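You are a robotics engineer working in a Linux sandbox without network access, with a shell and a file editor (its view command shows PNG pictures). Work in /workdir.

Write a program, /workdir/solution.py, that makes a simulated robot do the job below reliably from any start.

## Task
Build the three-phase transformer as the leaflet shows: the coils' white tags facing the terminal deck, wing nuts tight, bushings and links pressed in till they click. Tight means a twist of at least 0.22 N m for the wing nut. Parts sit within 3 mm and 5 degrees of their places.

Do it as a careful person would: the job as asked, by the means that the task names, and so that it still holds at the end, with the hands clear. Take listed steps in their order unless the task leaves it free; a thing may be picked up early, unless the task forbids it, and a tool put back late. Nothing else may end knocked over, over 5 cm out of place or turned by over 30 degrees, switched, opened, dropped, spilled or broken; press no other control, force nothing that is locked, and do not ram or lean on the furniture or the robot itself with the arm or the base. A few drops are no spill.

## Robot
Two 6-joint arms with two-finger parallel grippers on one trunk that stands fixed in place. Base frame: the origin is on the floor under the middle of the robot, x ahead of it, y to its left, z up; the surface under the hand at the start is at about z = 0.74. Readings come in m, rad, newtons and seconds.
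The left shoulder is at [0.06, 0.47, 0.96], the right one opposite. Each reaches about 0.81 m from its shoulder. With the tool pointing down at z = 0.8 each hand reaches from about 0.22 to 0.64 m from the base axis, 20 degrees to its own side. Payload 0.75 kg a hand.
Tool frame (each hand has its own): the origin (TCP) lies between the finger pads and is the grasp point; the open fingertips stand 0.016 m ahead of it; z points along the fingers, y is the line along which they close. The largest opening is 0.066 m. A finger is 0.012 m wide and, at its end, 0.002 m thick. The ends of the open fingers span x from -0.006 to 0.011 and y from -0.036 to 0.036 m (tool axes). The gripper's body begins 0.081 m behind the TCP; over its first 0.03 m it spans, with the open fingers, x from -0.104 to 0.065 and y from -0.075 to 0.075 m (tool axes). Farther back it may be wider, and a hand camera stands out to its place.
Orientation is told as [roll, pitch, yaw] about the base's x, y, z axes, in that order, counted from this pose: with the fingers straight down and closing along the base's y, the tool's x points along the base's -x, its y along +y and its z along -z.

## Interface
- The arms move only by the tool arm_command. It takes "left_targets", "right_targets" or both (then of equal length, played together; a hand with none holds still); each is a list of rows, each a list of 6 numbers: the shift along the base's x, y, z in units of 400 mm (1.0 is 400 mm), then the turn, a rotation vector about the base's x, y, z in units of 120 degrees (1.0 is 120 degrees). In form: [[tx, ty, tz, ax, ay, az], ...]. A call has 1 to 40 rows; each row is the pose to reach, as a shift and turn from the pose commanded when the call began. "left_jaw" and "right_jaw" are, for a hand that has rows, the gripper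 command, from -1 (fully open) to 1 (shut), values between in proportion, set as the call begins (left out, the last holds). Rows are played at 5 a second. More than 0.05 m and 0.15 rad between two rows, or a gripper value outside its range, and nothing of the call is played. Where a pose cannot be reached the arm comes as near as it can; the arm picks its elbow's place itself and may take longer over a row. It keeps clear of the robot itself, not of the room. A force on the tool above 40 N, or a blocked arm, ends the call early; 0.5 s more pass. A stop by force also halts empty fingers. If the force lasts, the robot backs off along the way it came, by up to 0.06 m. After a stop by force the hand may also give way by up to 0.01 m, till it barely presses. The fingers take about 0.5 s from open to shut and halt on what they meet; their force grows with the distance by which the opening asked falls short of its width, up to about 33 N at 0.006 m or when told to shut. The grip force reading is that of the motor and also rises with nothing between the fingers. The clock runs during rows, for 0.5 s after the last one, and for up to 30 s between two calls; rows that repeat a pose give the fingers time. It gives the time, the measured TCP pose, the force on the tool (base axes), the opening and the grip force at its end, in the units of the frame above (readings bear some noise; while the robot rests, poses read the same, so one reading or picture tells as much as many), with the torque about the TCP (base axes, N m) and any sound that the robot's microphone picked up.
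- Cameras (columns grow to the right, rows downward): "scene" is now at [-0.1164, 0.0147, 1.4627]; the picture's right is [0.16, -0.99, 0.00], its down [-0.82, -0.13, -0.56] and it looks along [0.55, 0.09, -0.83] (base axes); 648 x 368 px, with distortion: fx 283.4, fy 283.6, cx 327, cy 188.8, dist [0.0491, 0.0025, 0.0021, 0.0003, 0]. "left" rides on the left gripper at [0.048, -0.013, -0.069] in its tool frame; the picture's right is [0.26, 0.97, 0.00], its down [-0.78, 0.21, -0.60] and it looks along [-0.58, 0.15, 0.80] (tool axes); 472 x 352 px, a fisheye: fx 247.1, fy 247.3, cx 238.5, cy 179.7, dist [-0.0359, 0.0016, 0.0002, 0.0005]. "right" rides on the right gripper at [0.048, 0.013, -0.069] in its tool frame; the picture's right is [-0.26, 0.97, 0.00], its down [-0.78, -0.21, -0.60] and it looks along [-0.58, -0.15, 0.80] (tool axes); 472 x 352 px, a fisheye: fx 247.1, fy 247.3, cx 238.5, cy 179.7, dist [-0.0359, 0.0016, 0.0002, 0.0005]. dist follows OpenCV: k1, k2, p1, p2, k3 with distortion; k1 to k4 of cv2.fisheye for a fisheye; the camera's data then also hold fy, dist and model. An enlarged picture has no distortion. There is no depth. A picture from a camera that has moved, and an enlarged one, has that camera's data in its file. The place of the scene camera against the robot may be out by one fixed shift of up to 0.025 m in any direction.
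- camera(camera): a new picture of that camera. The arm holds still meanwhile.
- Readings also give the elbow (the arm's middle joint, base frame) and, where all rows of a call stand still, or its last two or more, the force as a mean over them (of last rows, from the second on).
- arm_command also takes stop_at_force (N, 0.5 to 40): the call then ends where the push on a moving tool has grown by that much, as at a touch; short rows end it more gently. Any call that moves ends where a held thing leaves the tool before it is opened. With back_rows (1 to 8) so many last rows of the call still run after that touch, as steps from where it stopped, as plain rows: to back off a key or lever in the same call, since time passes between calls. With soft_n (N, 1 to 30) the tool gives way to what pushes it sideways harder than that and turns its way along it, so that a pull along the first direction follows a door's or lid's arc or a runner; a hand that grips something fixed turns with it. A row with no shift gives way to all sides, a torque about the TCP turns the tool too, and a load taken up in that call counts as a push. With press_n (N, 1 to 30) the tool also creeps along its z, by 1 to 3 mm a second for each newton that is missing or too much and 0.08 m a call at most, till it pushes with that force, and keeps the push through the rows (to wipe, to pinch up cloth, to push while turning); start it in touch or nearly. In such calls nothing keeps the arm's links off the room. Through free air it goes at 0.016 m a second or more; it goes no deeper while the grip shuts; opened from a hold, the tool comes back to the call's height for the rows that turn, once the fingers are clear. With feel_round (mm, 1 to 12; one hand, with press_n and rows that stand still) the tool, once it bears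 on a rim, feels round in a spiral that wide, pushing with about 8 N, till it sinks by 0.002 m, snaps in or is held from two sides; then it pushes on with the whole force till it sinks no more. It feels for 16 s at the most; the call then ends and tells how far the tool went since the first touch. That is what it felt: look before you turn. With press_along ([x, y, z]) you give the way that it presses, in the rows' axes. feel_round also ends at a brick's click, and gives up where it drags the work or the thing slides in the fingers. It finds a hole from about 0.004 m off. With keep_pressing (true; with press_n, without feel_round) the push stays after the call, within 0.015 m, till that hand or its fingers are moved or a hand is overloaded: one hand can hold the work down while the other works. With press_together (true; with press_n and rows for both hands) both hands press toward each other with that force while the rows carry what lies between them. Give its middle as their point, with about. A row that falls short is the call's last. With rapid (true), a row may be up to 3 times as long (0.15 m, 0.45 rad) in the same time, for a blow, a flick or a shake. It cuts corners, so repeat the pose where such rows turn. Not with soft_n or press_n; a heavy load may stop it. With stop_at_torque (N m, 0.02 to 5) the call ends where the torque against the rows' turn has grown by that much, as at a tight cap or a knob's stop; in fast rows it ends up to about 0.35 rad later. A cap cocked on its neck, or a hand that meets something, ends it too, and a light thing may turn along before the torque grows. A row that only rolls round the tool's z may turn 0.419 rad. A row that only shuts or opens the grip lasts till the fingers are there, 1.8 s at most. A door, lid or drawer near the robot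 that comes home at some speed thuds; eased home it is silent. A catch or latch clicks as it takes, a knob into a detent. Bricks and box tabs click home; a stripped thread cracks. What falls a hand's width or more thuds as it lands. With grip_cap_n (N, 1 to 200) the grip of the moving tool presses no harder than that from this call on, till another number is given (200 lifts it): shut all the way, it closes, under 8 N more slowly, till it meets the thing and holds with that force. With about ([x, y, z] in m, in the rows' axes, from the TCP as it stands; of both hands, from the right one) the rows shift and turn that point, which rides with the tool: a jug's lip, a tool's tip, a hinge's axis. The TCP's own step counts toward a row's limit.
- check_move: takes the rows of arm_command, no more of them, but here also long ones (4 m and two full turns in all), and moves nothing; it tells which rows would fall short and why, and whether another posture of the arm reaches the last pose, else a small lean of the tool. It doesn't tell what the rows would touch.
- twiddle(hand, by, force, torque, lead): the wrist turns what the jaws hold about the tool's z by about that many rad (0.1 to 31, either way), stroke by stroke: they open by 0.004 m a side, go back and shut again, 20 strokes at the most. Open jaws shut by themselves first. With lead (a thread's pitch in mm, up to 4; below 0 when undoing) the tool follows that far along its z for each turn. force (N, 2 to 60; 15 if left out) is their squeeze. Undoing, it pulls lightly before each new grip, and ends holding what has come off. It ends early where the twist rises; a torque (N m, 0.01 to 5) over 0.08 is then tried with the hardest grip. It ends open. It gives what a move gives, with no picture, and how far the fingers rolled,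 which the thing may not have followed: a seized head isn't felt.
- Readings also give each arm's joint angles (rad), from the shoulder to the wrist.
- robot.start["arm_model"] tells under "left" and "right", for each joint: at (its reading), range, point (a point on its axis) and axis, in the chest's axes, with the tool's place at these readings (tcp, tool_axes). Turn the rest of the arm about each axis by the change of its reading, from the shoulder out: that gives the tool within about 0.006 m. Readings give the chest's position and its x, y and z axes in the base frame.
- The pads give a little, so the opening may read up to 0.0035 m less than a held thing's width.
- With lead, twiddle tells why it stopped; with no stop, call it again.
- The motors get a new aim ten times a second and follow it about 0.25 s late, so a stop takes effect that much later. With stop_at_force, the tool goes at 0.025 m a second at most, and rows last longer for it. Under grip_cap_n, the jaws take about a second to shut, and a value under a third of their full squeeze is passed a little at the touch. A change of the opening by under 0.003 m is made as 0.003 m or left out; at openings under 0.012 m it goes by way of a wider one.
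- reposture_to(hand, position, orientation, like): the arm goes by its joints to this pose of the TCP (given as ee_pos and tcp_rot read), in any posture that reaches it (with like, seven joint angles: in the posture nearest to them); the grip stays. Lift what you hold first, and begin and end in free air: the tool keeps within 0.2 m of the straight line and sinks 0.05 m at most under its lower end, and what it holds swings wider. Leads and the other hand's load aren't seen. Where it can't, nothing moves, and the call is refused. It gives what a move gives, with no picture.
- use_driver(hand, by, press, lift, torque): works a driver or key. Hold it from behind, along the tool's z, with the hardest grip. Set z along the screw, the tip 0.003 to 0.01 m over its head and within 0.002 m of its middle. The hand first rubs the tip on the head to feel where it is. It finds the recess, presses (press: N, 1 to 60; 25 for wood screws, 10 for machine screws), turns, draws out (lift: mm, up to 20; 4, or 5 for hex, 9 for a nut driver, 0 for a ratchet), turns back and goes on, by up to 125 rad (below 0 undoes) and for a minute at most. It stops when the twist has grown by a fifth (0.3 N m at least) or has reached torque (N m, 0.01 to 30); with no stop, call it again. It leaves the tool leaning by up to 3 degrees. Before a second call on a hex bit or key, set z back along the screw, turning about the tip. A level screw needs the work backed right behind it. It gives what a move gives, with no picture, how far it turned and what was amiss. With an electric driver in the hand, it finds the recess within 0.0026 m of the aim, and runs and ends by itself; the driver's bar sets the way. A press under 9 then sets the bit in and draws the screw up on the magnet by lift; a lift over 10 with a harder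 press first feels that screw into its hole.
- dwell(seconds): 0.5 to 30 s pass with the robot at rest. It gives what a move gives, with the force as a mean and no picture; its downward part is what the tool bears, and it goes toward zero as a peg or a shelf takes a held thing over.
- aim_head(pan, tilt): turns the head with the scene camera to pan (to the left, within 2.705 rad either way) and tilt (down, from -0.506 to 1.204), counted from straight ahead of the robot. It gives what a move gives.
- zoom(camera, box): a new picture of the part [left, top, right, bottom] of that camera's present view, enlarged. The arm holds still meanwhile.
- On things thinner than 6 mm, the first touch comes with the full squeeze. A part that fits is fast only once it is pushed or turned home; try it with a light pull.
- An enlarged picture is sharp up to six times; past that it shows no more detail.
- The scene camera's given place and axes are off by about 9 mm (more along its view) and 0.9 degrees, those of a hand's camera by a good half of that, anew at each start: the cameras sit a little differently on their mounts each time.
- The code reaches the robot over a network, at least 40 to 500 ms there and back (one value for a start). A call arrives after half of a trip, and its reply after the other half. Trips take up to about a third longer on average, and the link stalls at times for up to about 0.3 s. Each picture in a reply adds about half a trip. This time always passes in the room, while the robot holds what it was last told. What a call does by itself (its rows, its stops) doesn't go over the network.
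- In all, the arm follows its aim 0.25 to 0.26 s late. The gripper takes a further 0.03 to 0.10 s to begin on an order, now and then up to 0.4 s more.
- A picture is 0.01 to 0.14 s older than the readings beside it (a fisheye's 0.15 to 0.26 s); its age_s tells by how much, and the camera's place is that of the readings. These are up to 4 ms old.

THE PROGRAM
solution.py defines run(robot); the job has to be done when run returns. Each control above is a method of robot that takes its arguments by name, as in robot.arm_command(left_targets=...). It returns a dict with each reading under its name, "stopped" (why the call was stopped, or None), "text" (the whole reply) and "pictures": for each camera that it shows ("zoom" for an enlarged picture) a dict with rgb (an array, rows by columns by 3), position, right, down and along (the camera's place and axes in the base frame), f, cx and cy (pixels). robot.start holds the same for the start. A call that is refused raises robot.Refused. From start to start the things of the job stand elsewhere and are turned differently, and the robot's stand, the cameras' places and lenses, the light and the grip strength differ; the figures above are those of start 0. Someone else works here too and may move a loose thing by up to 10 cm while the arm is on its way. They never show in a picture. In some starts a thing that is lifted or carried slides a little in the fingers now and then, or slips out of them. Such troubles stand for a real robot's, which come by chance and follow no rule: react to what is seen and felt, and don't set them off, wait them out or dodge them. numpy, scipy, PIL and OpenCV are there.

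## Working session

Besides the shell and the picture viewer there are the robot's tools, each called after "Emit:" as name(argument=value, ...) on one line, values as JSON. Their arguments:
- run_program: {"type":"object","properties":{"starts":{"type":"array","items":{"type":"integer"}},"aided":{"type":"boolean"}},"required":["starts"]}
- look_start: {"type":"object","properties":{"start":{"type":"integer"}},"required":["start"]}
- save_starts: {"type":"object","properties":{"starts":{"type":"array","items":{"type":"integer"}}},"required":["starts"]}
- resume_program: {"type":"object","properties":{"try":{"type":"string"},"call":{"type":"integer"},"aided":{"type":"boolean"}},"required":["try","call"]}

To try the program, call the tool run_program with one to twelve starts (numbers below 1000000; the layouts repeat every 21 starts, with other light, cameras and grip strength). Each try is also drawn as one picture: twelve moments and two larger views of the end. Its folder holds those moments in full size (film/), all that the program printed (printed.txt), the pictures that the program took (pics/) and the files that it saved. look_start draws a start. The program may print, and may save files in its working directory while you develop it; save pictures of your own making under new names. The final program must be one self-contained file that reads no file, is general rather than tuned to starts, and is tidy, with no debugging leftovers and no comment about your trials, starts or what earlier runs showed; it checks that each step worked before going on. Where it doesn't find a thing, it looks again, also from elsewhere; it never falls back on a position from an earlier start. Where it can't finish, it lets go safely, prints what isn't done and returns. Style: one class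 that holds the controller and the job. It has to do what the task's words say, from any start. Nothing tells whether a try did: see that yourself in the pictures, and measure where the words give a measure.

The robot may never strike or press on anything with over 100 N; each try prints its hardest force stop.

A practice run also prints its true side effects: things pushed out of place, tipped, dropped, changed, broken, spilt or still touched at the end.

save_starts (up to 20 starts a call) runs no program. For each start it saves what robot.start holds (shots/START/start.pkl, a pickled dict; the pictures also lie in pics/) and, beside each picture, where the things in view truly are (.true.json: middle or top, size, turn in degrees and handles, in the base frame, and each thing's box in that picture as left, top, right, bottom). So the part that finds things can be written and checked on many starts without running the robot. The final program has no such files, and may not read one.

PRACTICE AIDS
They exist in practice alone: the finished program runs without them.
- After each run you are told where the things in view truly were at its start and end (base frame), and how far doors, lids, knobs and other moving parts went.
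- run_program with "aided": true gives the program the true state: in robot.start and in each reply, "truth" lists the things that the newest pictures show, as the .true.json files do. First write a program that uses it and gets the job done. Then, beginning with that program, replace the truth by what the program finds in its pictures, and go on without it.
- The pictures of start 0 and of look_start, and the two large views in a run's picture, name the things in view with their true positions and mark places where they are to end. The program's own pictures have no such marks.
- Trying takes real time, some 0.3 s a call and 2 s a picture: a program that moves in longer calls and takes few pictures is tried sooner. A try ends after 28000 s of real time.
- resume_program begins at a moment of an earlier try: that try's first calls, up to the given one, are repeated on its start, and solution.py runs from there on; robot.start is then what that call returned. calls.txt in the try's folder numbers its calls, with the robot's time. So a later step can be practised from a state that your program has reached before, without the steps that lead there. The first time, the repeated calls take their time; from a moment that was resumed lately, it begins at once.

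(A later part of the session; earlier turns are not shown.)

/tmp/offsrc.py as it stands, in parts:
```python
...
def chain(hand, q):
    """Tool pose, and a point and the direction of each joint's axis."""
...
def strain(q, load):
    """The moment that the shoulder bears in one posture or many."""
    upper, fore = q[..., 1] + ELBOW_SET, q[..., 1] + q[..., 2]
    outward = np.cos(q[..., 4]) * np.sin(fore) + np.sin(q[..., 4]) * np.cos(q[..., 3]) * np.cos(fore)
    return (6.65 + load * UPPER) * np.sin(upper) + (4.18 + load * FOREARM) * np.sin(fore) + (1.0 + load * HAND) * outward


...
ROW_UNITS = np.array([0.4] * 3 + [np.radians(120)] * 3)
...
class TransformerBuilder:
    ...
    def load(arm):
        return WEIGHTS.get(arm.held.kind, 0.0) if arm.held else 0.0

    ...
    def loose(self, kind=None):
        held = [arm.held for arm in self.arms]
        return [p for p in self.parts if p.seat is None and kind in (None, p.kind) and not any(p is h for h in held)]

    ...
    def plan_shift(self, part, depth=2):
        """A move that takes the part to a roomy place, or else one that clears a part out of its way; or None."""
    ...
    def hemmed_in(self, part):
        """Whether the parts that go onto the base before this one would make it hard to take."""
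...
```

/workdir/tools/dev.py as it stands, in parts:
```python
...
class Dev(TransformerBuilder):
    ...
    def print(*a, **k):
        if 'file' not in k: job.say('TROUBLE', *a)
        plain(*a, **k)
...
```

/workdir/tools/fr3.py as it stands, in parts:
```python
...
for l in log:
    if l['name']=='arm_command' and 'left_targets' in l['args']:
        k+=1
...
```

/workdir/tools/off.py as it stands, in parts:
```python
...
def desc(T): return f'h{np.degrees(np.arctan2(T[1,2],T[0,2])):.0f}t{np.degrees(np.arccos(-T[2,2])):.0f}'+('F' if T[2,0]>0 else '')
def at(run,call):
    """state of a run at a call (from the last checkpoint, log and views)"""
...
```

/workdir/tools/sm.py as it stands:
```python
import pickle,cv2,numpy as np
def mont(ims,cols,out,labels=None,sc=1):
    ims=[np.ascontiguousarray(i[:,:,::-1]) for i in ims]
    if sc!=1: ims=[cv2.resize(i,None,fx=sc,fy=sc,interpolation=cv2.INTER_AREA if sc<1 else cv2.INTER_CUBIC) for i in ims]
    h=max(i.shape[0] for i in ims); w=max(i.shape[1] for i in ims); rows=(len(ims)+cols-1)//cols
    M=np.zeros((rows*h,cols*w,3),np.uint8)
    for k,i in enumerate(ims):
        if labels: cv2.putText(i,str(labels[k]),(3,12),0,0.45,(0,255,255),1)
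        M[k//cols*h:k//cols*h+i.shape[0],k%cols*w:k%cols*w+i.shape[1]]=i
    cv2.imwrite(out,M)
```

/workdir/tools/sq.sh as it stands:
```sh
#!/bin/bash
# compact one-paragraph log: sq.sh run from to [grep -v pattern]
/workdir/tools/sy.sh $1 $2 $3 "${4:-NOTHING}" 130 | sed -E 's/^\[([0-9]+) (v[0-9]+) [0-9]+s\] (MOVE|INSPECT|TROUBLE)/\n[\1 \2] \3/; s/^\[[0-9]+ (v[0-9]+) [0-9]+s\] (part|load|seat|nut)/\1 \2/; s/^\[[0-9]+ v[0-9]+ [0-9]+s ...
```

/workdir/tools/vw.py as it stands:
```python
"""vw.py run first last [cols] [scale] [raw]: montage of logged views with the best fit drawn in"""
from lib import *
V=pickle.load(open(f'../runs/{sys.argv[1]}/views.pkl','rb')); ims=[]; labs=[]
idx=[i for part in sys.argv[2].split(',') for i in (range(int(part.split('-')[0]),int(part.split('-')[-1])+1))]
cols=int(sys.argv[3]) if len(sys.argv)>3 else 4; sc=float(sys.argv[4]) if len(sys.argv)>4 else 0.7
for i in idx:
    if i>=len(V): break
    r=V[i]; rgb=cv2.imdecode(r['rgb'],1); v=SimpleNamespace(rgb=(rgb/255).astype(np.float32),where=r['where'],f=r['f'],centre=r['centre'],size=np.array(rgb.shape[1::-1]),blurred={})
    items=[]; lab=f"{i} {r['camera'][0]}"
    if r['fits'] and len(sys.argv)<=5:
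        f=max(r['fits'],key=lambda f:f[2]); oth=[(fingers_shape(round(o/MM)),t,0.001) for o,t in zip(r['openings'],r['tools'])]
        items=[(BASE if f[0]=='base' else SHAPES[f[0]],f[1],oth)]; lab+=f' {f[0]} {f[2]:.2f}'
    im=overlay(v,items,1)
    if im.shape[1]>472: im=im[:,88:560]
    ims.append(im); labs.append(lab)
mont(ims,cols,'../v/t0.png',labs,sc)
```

View /workdir/v/t0.png

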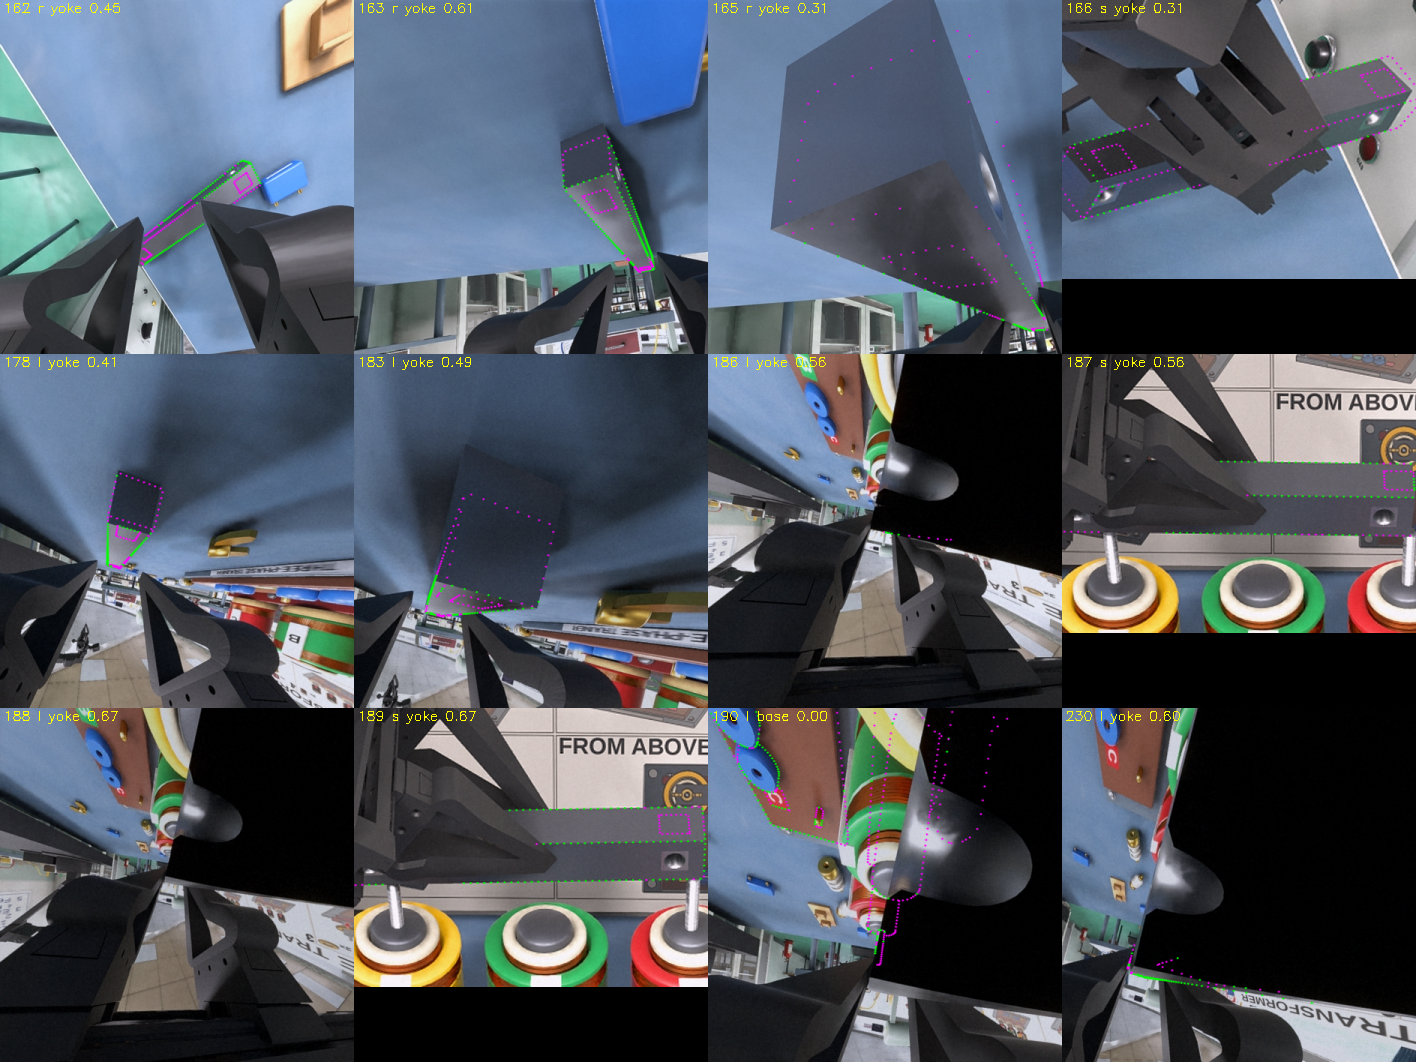

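```bash
cd /workdir/tools && ./sq.sh 027_start5 235 330 | cut -c1-1200 | head -20; grep -A12 "MOVE yoke.*seat" ../runs/02[567]_start*/say.txt | grep "shut" | cut -c1-100; cat ../src/grips.py
```

```text
v76 load True 0.58 8 [-0.1 0 -0.2] [-0.9 -0.3 -0.9]; g [-0.4 1.6 -2.4] [11 -3 -5] F [-6 4 -2] w57.2; v77 load True 0.58 8 [0 -0 -0.2] [0.9 0 0.9]; v78 seat 0.72/96 [-0.7 0.2 -1] [-0.1 0.1 -0.2]; g [1.9 2.2 -2.9] [1 10 4] F [-0 -1 -1] w57.2; g [3.1 0.9 -1.1] [2 -1 9] F [-5 4 -1] w57.2; g [2.2 -0.4 1.7] [-2 -3 1] F [-5 3 -2] w57.2; g [-0.6 0.2 0.9] [-5 -2 -5] F [2 -1 -1] w57.2; g [-1.6 0.4 0.6] [-4 -2 -5] F [2 -3 -1] w57.2; g [-3 -1.5 3.1] [-5 -1 -11] F [5 -4 -3] w66.0; 
[247 v79] INSPECT green True 0.76 [0 -1.2 -0.1] [0 0.3 2] [('TRUE', [569, -31, 813], -88.0, 0)]; 
[247 v79] MOVE yellow left relay 6.6 [707 259 769] h-42t65 h90t65 [400 300 740] w58 a0 M11.9/12.2; v80 part yellow 0.50/231 [-4.4 3 -2.6] [2.7 -0.3 144.1]; 
[250 v80] MOVE yellow left relay 6.6 [703 262 769] h-48t64 h-120t65 [399 300 740] w58 a0 M12.0/12.2; v81 part yellow 0.49/232 [0.1 -0.3 -2.8] [0.3 -0.4 -4]; g [-0.7 1.1 0.6] [1 -1 -4] F [-5 1 2] w66.0; v82 part yellow 0.40/203 [0.6 -1.4 -1.1] [0.5 0.7 -4.1]; g [0.9 -0.1 0.4] [1 0 1] F [-6 0 2] w66.0; shut w 57.6 g 32.8 T [-0.04 0.14 -0.13]; g [-0.3 -1.7 -2.3] [0 -2 -4] F [6 -1 -8] w57.6; v83 load True 0.45 16 [0.2 -1 -0] [-123 -0.8 -57.7];  ['stopped in row 5 (left hand): the arm was blocked; the commanded pose is now the measured one'; travel failed; 
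[260 v83] TROUBLE yellow: no way to the free place; put away, strength 12.2;  ['stopped in row 5 (left hand): the arm was blocked; the commanded pose is now the measured one'; travel failed; put away, strength 12.2;  ['stopped in row 5 (left hand): the arm was blocked; the commanded pose is now the measured one'; travel failed; 
[262 v83] TROUBLE lower; g [-0.7 -0.1 -2.6] [-10 14 6] F [-6 1 3] w57.6; g [-2.5 0.9 -7.5] [2 13 3] F [6 -1 -4] w66.0; g [0 -0.1 -0.6] [2 -5 -3] F [5 -0 -3] w66.0; SURVEY missing []; 
[276 v91] MOVE yellow left seat d0 L0 4.3 [701 260 769] h-51t73 h-74t75 [566 43 785] w58 a0 M11.9/12.2; v92 part yellow 0.43/204 [1.7 0.9 -3.6] [-1.8 1.1 -142]; 
[279 v92] MOVE yellow left relay 6.6 [703 261 768] h-43t55F h-135t55F [400 400 740] w58 a0 M12.0/12.2; v93 part yellow 0.70/196 [0.3 -1.9 -3.2] [-0.2 -0.2 -132.9]; 
[282 v93] MOVE yellow left relay 6.6 [703 259 768] h-41t65 h90t65 [400 300 740] w58 a0 M11.8/12.2; v94 part yellow 0.62/166 [1.3 0.1 -3.6] [1.1 2 -0]; g [-2 1.6 -1.6] [-1 5 -0] F [-4 1 1] w66.0; v95 part yellow 0.56/162 [-0.5 -0.1 0.5] [0.3 -0.6 -0]; g [0.6 0.7 0.3] [5 1 3] F [-5 1 1] w66.0; shut w 57.0 g 33.0 T [-0.01 0.01 -0.01]; g [-0.2 -2.4 -0.8] [-8 -3 -12] F [6 -2 -7] w57.0; v96 load True 0.6 8 [-0 -0.1 -1.8] [0.1 -1 -0.3]; v97 load True 0.59 4 [0.5 -0.1 -0.1] [-0 0.7 0.1]; g [0.7 0.5 0.3] [3 3 -1] F [-2 3 -1] w57.0; g [-0.6 -0 -0.4] [3 1 0] F [-2 3 -1] w57.0; g [-0.3 -0.7 -1.3] [-1 -3 -9] F [-2 4 2] w66.0; v98 part yellow 0.63/164 [0.5 0.5 -2.6] [-1.5 0.4 -0]; 
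[299 v98] MOVE yellow left seat d0 L0 2.8 [400 300 769] h-179t45F h-59t45F [566 43 785] w58 a0 M9.7/12.2; v99 part yellow 0.75/217 [-0.7 0.5 -4.2] [1.3 -0.5 -0.1]; g [1.2 0.4 -0.3] [3 -3 -0] F [7 -2 -2] w66.0; v100 part yellow 0.62/205 [0.3 -0.3 0.4] [0.2 -0.1 0]; g [-0.6 -0.2 0.9] [0 -6 -1] F [6 -2 -2] w66.0; shut w 57.2 g 32.9 T [0.04 -0.02 -0.04]; g [-2 0.1 -0.6] [3 14 2] F [5 -1 -6] w57.2; v101 load True 0.59 8 [-1.2 0.7 0.4] [-0.2 0 0.1]; v102 load True 0.65 8 [-0.8 -0.4 0.1] [-1.8 0.1 3]; g [-1.6 3.3 -4] [8 2 -2] F [1 -1 -2] w56.6; v103 load True 0.62 8 [0.4 0 0.8] [1.2 3.2 -1.4]; v104 seat 0.68/250 [-0.8 0.5 -1] [-0.2 0 -0.2]; g [0.9 -2.4 1.4] [-6 1 -2] F [-5 3 -3] w56.6; g [-1.7 1.9 -2.3] [8 -4 -3] F [7 -6 -4] w56.6; g [0.2 -1.4 1.6] [-10 3 -1] F [-7 4 -3] w56.6; g [-0.4 0.3 -0.8] [5 -0 -3] F [0 -1 -2] w56.6; g [-0.8 -0 0.6] [8 -3 -3] F [1 -0 -1] w56.6; g [-1.2 -1.5 0.8] [8 -0 -5] F [5 -4 -1] w66.0; 
[322 v105] INSPECT yellow True 0.79 [0.4 1.2 0.3] [-0.2 0.5 -1.2] [('TRUE', [570, 39, 813], -91.0, 0)]; 
[322 v105] MOVE red right relay 5.1 [353 -13 769] h113t6 h15t5 [320 -299 740] w58 a0 M11.0/12.2; v106 part red 0.76/234 [-3 -0.3 -2] [-0.4 -1.4 -0.2]; g [2.9 -1 0] [2 -3 -9] F [0 -0 2] w66.0; v107 part red 0.72/229 [-0.2 0 0.2] [0.2 -0.1 -0]; g [2.2 -1.5 -0.4] [0 -1 -1] F [-2 -3 1] w66.0; shut w 57.0 g 33.1 T [-0.01 -0.13 -0.05]; g [-0.7 0.2 -2] [-7 1 -0] F [2 1 -7] w57.0; 
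../runs/025_start0/say.txt-[425 v157 1091s]      shut w 23.7 g 33.2 T [-0.12  0.22  0.23]
../runs/025_start2/say.txt-[424 v136 779s]      shut w 23.8 g 33.4 T [ 0.35 -0.12  0.12]
../runs/025_start4/say.txt-[440 v138 994s]      shut w 23.8 g 33.0 T [-0.08  0.17 -0.06]
../runs/025_start8/say.txt-[421 v141 817s]      shut w 23.8 g 32.7 T [0.17 0.01 0.07]
../runs/026_start0/say.txt-[528 v201 1084s]      shut w 23.7 g 32.5 T [0.16 0.16 0.2 ]
../runs/026_start1/say.txt-[448 v147 955s]      shut w 23.7 g 32.8 T [ 0.27 -0.1   0.07]
../runs/026_start3/say.txt-[548 v158 1084s]      shut w 23.8 g 32.8 T [ 0.2   0.   -0.06]
../runs/026_start3/say.txt-[577 v173 1122s]      shut w 23.8 g 33.0 T [-0.02  0.15  0.  ]
../runs/026_start8/say.txt-[542 v158 979s]      shut w 23.8 g 32.8 T [-0.05 -0.08  0.01]
../runs/027_start0/say.txt-[465 v173 1078s]      shut w 23.7 g 32.9 T [0.2  0.14 0.14]
../runs/027_start3/say.txt-[517 v145 1001s]      shut w 23.8 g 32.4 T [-0.16  0.   -0.09]
../runs/027_start5/say.txt-[375 v122 806s]      shut w 23.6 g 32.6 T [-0.09  0.36 -0.16]
../runs/027_start6/say.txt-[582 v164 1049s]      shut w 20.7 g 33.0 T [-0.02 -0.16  0.07]
../runs/027_start6/say.txt-[624 v183 1110s]      shut w 20.7 g 33.2 T [ 0.1   0.05 -0.09]
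../runs/027_start6/say.txt-[763 v227 1267s]      shut w 20.7 g 33.3 T [ 0.21  0.24 -0.05]
# ---------------------------------------------------------------- grips and seats

WIDEST = 0.066
HAND_CAMERA = np.array([0.048, 0.0, -0.069])


def pinches(width, point, depth, yaws=(0,), cost=0.0):
    """Tool poses in a part's frame that close on it across the yaw, with the pads that deep over the point (mm)."""
    pad = pose(np.array([-2.5, 0, -depth]) * MM)
    return [(pose(np.array(point) * MM, aimed(yaw, tilt)) @ pad, width * MM, cost)
            for yaw in yaws for tilt in np.radians(np.arange(-175, 180, 10))]


@cache
def grips_of(kind):
    """The ways to hold a part that keep the rest of the gripper off it."""
    quarter, all_round = (np.pi / 2,), np.arange(24) * np.pi / 12
    found = {"ring": lambda: pinches(56, (0, 0, 9), 11),
             "inner": lambda: pinches(39, (0, 0, 54), 10) + pinches(39, (0, 0, 32), 9, cost=0.3),
             "yoke": lambda: pinches(24, (0, 0, 13), 9),
             "nut": lambda: pinches(36, (0, 0, 15), 12, quarter),
             "bushing": lambda: pinches(25.6, (0, 0, 27), 11),
             "link": lambda: pinches(36, (0, 0, 16), 13, quarter)}.get(
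        kind, lambda: pinches(58, (0, 0, 47), 11, all_round))()
    usable = []
    for tool, width, cost in found:
        points, margins = gripper_skin("right", int(min(width / MM + 8, 66)))
        if clearance(apply(tool, points), margins, [(SHAPES[kind], pose())]) > 0:
            overhead = max(1 - np.linalg.norm(apply(tool, HAND_CAMERA)[:2]) / 0.04, 0)
            usable.append((tool, width, cost + overhead * (kind in ("nut", "bushing", "link"))))
    tools, widths, costs = map(np.array, zip(*usable))
    return SimpleNamespace(tools=tools, widths=widths, costs=costs)


@cache
def skin_of(kind, spacing=0.008):
    return skin(SHAPES[kind].solids, spacing)


def rough_pinches(tools, part, span):
    """Centre these tool poses on what lies within span of them; returns them, the widths and how unsure each hold is."""
    middle, points = middle_of(part), apply(part.where, skin_of(part.kind, 0.0015 + 0.025 * SHAPES[part.kind].reach))
    points = points[np.linalg.norm((points - middle)[:, :2], axis=1) < 0.045]
    local = (points - tools[:, None, :3, 3]).astype(np.float32) @ tools[:, :3, :3].astype(np.float32)
    back = 0.016 - local[..., 2]
    inside = np.minimum(back, 0.005 + 0.3 * back - np.abs(local[..., 0] - 0.0025))
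    inside[(back > 0.036) | (np.abs(local[..., 1]) > span)] = -1
    reaches, slopes, touches = [], [], []
    for side in (1, -1):
        rim, pad, core = (np.where(inside > margin, side * local[..., 1] - 0.095 * back, -1)
                          for margin in (-0.0015, 0.0, 0.003))
        near = pad > pad.max(1, keepdims=True) - 0.0007
        reaches.append(pad.max(1))
        slopes.append((rim.max(1) - core.max(1)) / 0.0045)
        touches.append((local * near[..., None]).sum(1) / near.sum(1, keepdims=True))
    widths, slope = reaches[0] + reaches[1], np.maximum(*slopes)
    skew = np.linalg.norm((touches[0] - touches[1])[:, ::2], axis=1) / np.maximum(widths, 0.005)
    held = (tools @ pose((touches[0] + touches[1]) / 2))[:, :3, 3]
    lever = np.linalg.norm((held - middle)[:, :2], axis=1) * WEIGHTS.get(part.kind, 0.5)
    sound = (widths > 0.005) & (widths < 0.0595) & (slope < 0.7) & (skew < 1.1) & (lever < 0.06)
    return (tools @ pose(np.outer(reaches[0] - reaches[1], Y) / 2), widths,
            np.where(sound, 2 * sum(slopes) + 2 * skew + 25 * lever, np.inf))


def seat(kind, x, y, z, entry, yaw=None, releases=((0, 0),)):
    """A part's place on the base and the height of what it is threaded over (mm).

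    It may be let go in any of the listed ways: so many mm short of its place and leaning by so many degrees.
    """
    where = pose(np.array([x, y, z]) * MM, spin(2, yaw or 0.0))
    ways = [SimpleNamespace(where=nudged(where, np.radians([0, 0, 0, 0, -lean, 0]), apply(where, 0.003 * Z)),
                            gap=gap * MM, lean=lean, cost=0.06 * gap + 0.4 * lean + 3 * (lean > 0)) for gap, lean in releases]
    mouth = z + 64 if kind in COILS else LIMB_TOP if kind in ("ring", "inner") else entry
    return SimpleNamespace(kind=kind, where=where, rise=(entry - z) * MM, mouth=(mouth - z) * MM, releases=ways,
                           copies=np.array(ROUND) if yaw is None else KIT[kind].copies,
                           fast=kind not in ("nut", "bushing", "link"))


def seats_in_order():
    limbs = [(0, LIMB_TOP), (PITCH, STUD_TOP), (-PITCH, STUD_TOP)]
    slides = [(gap, 0) for gap in (0, 15, 30, 45, 60)]
    return ([seat("ring", 0, y, LIMB_FOOT, top, None, slides) for y, top in limbs]
            + [seat("inner", 0, y, LIMB_FOOT + 11, top, None, slides[:4]) for y, top in limbs]
            + [seat(kind, 0, y, LIMB_FOOT + 11, top, np.pi, slides[:4]) for kind, (y, top) in zip(COILS, limbs)]
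            + [seat("yoke", 0, 0, LIMB_TOP, STUD_TOP, np.pi / 2, [(0, 0), (19, 5), (22, 10), (24, 15), (25, 20)])]
            + [seat("nut", 0, y, LIMB_TOP + 21, STUD_TOP) for y in (PITCH, -PITCH)]
            + [seat("bushing", PIN_X, y, DECK, PIN_TOP) for y in (0, PITCH, -PITCH)]
            + [seat("link", SOCKET_X, y, SOCKET_TOP, SOCKET_TOP + 8.3, np.pi / 2) for y in (34, -34)])
```

```bash
cd /workdir && sed -n 1,116p src/models.py | grep -n -i -A14 "^def hollow\|^def coil\|^SHAPES\|^KIT" | cut -c1-220 | head -70; cat src/consts.py | cut -c1-200; grep -n -A12 "^def strain\|^def shoulder_held\|^def awkwardness" src/kin.py
```

```text
108:SHAPES = {"ring": shape(tube(13.55, 28, 11, "tan", 0.9)),
109-          "inner": shape(tube(13.4, 19.5, 64, "white", 2.3, [(4.5, 59.5)])),
110-          "yellow": outer_coil("yellow"), "green": outer_coil("green"), "red": outer_coil("red"),
111-          "yoke": yoke_shape(), "nut": nut_shape(), "bushing": bushing_shape(), "link": link_shape(),
112-          "rest": rest_shape()}
113-PLATFORM = (shape(box((-300, 170), (-700, 700), (700, 840), "dark", seen=False)), pose())
114-LEAFLET = shape(hull([(x, y, z) for x, z in ((125, 0), (255, 280), (320, 280), (320, 0)) for y in (-220, 220)], "white",
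115-                     seen=False))
116-CLUTTER = shape(box((150, 800), (-700, 700), (700, 810), "dark", seen=False))

ROW_UNITS = np.array([0.4] * 3 + [np.radians(120)] * 3)
WEIGHTS = {"yoke": 6.3, "inner": 2.0, "green": 2.7, "yellow": 2.7, "red": 2.7}
SHOULDER_STRENGTH = 12.2
TIGHT = 0.45
STAND_OFF, LIFT, HOVER = 0.045, 0.035, 0.012
PARKED = {hand: solve_arm(hand, pose((0.22, -side * 0.55, 1.12), DOWN)) for hand, side in SIDE.items()}
RELAY_COST = 2.5
ASIDES = (0.0, 0.012, -0.012, 0.024, -0.024)
SLIDE_GRID = np.arange(-32, 33) * 0.01
CUBE = np.array(list(product((-1, 1), repeat=3)))
COILS = ("green", "yellow", "red")
WALLS = {"ring": 0.0208, "inner": 0.0165, **dict.fromkeys(COILS, 0.0248)}
TURNED = COILS + ("ring", "inner", "bushing")
HALF_TURN = [pose(), pose(rotation=spin(2, np.pi))]
UPENDED = pose(0.056 * Z, spin(0, np.pi))
ROUND = [pose(rotation=spin(2, angle)) for angle in np.arange(24) * np.pi / 12]


def kind_of(count, paint, ups, copies):
    """How many the kit holds, the paint to seek, the ways it can lie (its own direction that is up), its symmetry."""
    return SimpleNamespace(count=count, paint=PAINTS.index(paint), ups=ups, copies=np.array(copies))


KIT = {**{paint: kind_of(1, paint, [Z, Y, -Z], [pose()]) for paint in COILS},
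       "inner": kind_of(3, "copper", [Z, Y], ROUND), "ring": kind_of(3, "tan", [Z], ROUND),
       "rest": kind_of(1, "tan", [Z], HALF_TURN), "link": kind_of(2, "blue", [Y, X, -Z], HALF_TURN),
       "bushing": kind_of(3, "white", [Y, Z], ROUND), "nut": kind_of(2, "brass", [Y, Z], HALF_TURN),
       "yoke": kind_of(1, "grey", [Z, Y], HALF_TURN)}


def burden(arm, kind, tools):
    """What it costs to lift this kind of part with the tool at these poses; from 1 on the shoulder may be too weak."""
    moments = strain(solve_arm(arm.hand, tools), WEIGHTS.get(kind, 0.0))
    return np.maximum(moments - arm.strength + 1.2, 0) * (kind in WEIGHTS)


def require(condition, trouble):
    if not condition:
        raise RuntimeError(trouble)
103:def strain(q, load):
104-    """The moment that the shoulder bears in one posture or many."""
105-    upper, fore = q[..., 1] + ELBOW_SET, q[..., 1] + q[..., 2]
106-    outward = np.cos(q[..., 4]) * np.sin(fore) + np.sin(q[..., 4]) * np.cos(q[..., 3]) * np.cos(fore)
107-    return (6.65 + load * UPPER) * np.sin(upper) + (4.18 + load * FOREARM) * np.sin(fore) + (1.0 + load * HAND) * outward
108-
109-
110:def shoulder_held(hand, q, angle):
111-    """The posture with the shoulder at this angle instead, and the tool at the same height and slant."""
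112-    height = UPPER * (np.cos(q[1] + ELBOW_SET) - np.cos(angle + ELBOW_SET)) + FOREARM * np.cos(q[1] + q[2])
113-    other = np.r_[q[0], angle, np.arccos(np.clip(height / FOREARM, -1, 1)) - angle, q[3:]]
114-    tool, points, _ = chain(hand, q)
115-    return solve_arm(hand, pose(chain(hand, other)[1][3] - points[3]) @ tool)
116-
117-
118:def awkwardness(hand, tools, slack=0.0):
119-    """A cost for each tool pose; infinite out of reach and too near a joint's limit or a singular posture."""
120-    q = solve_arm(hand, tools)
121-    bend, wrist = q[..., 2] - ELBOW_SET, q[..., 4]
122-    room = (np.minimum(q - LOW, HIGH - q) * [1, 4, 1, 1, 1, 1]).min(-1)
123-    cost = 3 * np.maximum(0.6 - bend, 0) + 2 * np.maximum(0.5 - wrist, 0) + 2 * np.maximum(0.4 - room, 0)
124-    return np.where(np.minimum(np.minimum(bend, wrist) - 0.1, room) < 0.15 - slack, np.inf, cost + 0.1 * q[..., 3] ** 2)
125-
126-
127-def permitted(q):
128-    """The nearest posture that keeps off the joints' limits, the stretched elbow and the straight wrist."""
129-    return np.clip(q, np.maximum(LOW + 0.1, [-4, -4, 0.4, -4, 0.2, -4]), HIGH - [0.1, 0.0, 0.1, 0.1, 0.1, 0.1])
130-
```

```bash
cd /workdir/tools && python - <<'E' 2>&1 | tail -30
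from off import *
L=pickle.load(open('../runs/027_start5/log.pkl','rb'))
s=at('027_start5',259); a=s.arms[[x.hand for x in s.arms].index('left')]
for e in L[255:263]:
    i=[x.hand for x in s.arms].index('left'); q=e['motors'][i]+a.offsets
    rows=np.array(e['args'].get('left_targets',[[0]*6]))
    print(e['n'],e['name'],len(rows),q,round(strain(q,2.7),2),chain('left',q)[0][:3,3],e['reply'].get('left_ft_force'),(e['reply'].get('stopped') or '')[:60])
    if e['n']==260: print((rows*ROW_UNITS)[:7])
E
python vw.py 027_start5 80-83,92-95 4 0.75
```

```text
256 arm_command 4 [ 0.118  1.047  1.157  1.596  0.685 -2.015] 12.08 [0.699 0.267 0.792] [-5.8, 0.0, 2.2] 
257 arm_command 2 [ 0.119  1.048  1.154  1.595  0.685 -2.014] 12.08 [0.699 0.267 0.792] [-4.2, 1.0, 2.6] 
258 arm_command 6 [ 0.121  0.975  1.179  1.538  0.686 -1.942] 12.03 [0.699 0.265 0.825] [6.5, -1.1, -7.5] 
259 zoom 1 [ 0.121  0.975  1.179  1.538  0.686 -1.942] 12.03 [0.699 0.265 0.825] None 
260 arm_command 40 [ 0.121  0.956  1.188  1.535  0.687 -1.942] 12.0 [0.699 0.265 0.834] [0.6, -0.1, -2.4] stopped in row 5 (left hand): the arm was blocked; the comma
[[ 0.003 -0.002  0.027 -0.005 -0.04  -0.003]
 [ 0.006 -0.003  0.054 -0.009 -0.079 -0.003]
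 [ 0.007 -0.003  0.081 -0.014 -0.119 -0.002]
 [ 0.007 -0.002  0.108 -0.018 -0.158 -0.002]
 [ 0.005 -0.002  0.134 -0.023 -0.197 -0.001]
 [ 0.005 -0.002  0.134 -0.023 -0.197 -0.001]
 [-0.001 -0.013  0.103 -0.048 -0.099 -0.022]]
261 arm_command 40 [ 0.121  0.953  1.192  1.528  0.684 -1.939] 11.99 [0.698 0.265 0.834] [0.6, -0.1, -3.3] stopped in row 5 (left hand): the arm was blocked; the comma
262 arm_command 40 [ 0.122  0.949  1.196  1.526  0.679 -1.944] 11.98 [0.698 0.266 0.834] [0.4, 0.3, -2.5] stopped in row 5 (left hand): the arm was blocked; the comma
263 arm_command 8 [ 0.122  1.041  1.167  1.602  0.68  -2.025] 12.05 [0.697 0.266 0.792] [-5.9, 0.6, 2.7] 
```

View /workdir/v/t0.png

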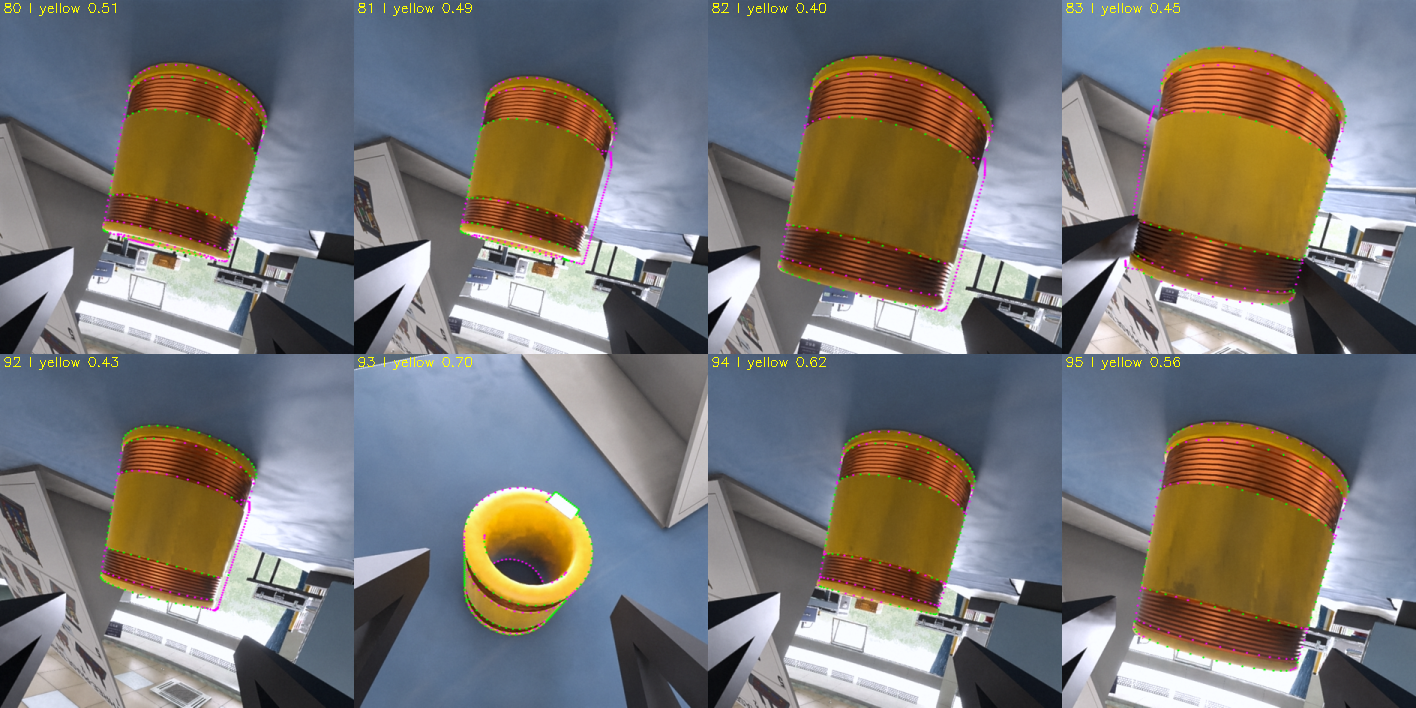

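```bash
cd /workdir && grep -n -A42 "^def tag_turn" src/finding.py | cut -c1-200; grep -n -A12 "^def rocked\|^def grounded\|^def resting" src/finding.py | cut -c1-200; cd tools; python - <<'E' 2>&1 | tail -20
from off import *
s=at('027_start0',76)
p=s.loose('red')[0]
for i in range(3):
    t=time.time(); h=s.hemmed_in(p); n=s.plan_shift(p)
    print(h, n and (n.part.kind,n.cost,desc(n.take),n.stroke,n.width), time.time()-t)
E
```

```text
90:def tag_turn(view, body, where, others):
91-    """The turn about a coil's axis that brings its tag onto the view's white, how clearly, and the rim's share in sight."""
92-    turns = pose(rotation=spin(2, np.arange(180) * np.pi / 90))
93-    profile = np.array([(r, 0, 56.3) for r in (24, 25.5, 27)] + [(29.4, 0, z) for z in (53, 50, 47, 40, 18, 14, 8, 4)]) * MM
94-    points, normals = (np.einsum("aij,pj->api", (where @ turns)[:, :3, :3], rows).reshape(-1, 3)
95-                       for rows in (profile, np.array([Z] * 3 + [X] * 8)))
96-    points += where[:3, 3]
97-    pixels, facing = project(view, points)[0], (unit(view.where[:3, 3] - points) * normals).sum(1)
98-    seen = ((pixels > 1) & (pixels < view.size - 2)).all(1) & (facing > 0.15)
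99-    for blocker, place, grow in [(body, where, -0.0012)] + list(others):
100-        seen &= ~hidden(view.where[:3, 3], points, blocker, place, grow)
101-    colours = sample(smoothed(view, 0.7), pixels.reshape(180, -1, 2))
102-    white = likeness(tint(colours), PAINTS.index("white")) * np.clip((colours.min(-1) - 0.15) * 6, 0, 1)
103-    seen = seen.reshape(180, -1) * 1.0
104-
105-    def around(values, half):
106-        return sum(np.roll(values, shift, 0) for shift in range(-half, half + 1))
107-
108-    on, count = around(white * seen, 7), around(seen, 7)
109-    beside, rest = around(white * seen, 16) - on, around(seen, 16) - count
110-    stripe = (on - count * beside / np.maximum(rest, 1)) * (rest > 3)
111-    gain = stripe @ np.where(profile[:, 2] > 0.01, 1, -1) / np.sqrt(15 * count.sum(1) + 200)
112-    return turns[np.argmax(gain)], gain.max(), seen[:, :3].mean()
113-
114-
115-def fit_part(views, kind, start, expected, prior, others, reaches):
116-    """Fit a part to the views; a turned part is not let spin, except that a coil follows its tag, also upside down."""
117-    body, axis, tag = SHAPES[kind], np.r_[0, 0, 0, expected[:3, 2]], 0.0
118-    fit = refine(views, body, start, expected, prior + np.outer(axis, axis) * 1e5 * (kind in TURNED), others, reaches)
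119-    if kind in COILS:
120-        spun, tag, rim = tag_turn(views[0], body, fit.where, others)
121-        other_spun, other_tag, _ = tag_turn(views[0], body, fit.where @ UPENDED, others)
122-        upended = other_tag > tag + 0.3 or rim > 0.95 and tag < 0.05
123-        spun, tag = (UPENDED @ other_spun, other_tag) if upended else (spun, tag)
124-        if upended or tag > 0.3:
125-            other = refine(views, body, fit.where @ spun, expected @ spun, prior + np.outer(axis, axis) * 1e3, others,
126-                           reaches[-4:])
127-            fit = other if other.score > fit.score - 0.04 else fit
128-    fit.kind, fit.tag = kind, tag
129-    return fit
130-
131-
132-def match(view, kind, place, ups, others, radius):
7:def resting(kind, up, place, yaw):
8-    """The pose of a part that lies on the table with its direction up on top and its middle over the place."""
9-    body = SHAPES[kind]
10-    tipped = spin(0, np.arccos(up[2])) if abs(up[2]) > 0.99 else turn(unit(np.cross(up, Z)) * np.arccos(up[2]))
11-    rotation = spin(2, yaw) @ tipped
12-    return pose((*(place[:2] - (rotation @ body.middle)[:2]), TABLE - (body.corners @ up).min()), rotation)
13-
14-
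15:def grounded(kind, where):
16-    """This pose of a part, raised or lowered till it touches the table."""
17-    return pose((TABLE - apply(where, SHAPES[kind].corners)[:, 2].min()) * Z) @ where
18-
19-
20:def rocked(kind, where, angles):
21-    """The poses of a wing nut that lies on its side, rocked by these angles from level; any other pose stays as it is."""
22-    if kind != "nut" or abs(where[2, 1]) < 0.8:
23-        return [where]
24-    return [where @ pose(rotation=spin(2, angle - np.arctan(where[2, 0] / where[2, 1]))) for angle in angles]
25-
26-
27-def cells_of(points):
28-    """The cells of the table's map under these points."""
29-    cells = ((points[..., :2] - (MAP_X[0], MAP_Y[0])) / CELL).round()
30-    return np.clip(cells, 0, (len(MAP_X) - 1, len(MAP_Y) - 1)).astype(np.int32)
31-
32-
True ('red', np.float64(5.896469661478314), 'h-57t54', array([0.  , 0.13, 0.  ]), np.float64(0.0059859373157749845)) 30.03120470046997
True ('red', np.float64(5.966414962514499), 'h-59t56', array([0.  , 0.13, 0.  ]), np.float64(0.0193492782860566)) 28.93263053894043
True ('red', np.float64(6.617505865825176), 'h-52t48F', array([0.013, 0.048, 0.   ]), np.float64(0.00817467934083255)) 27.91116952896118
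```

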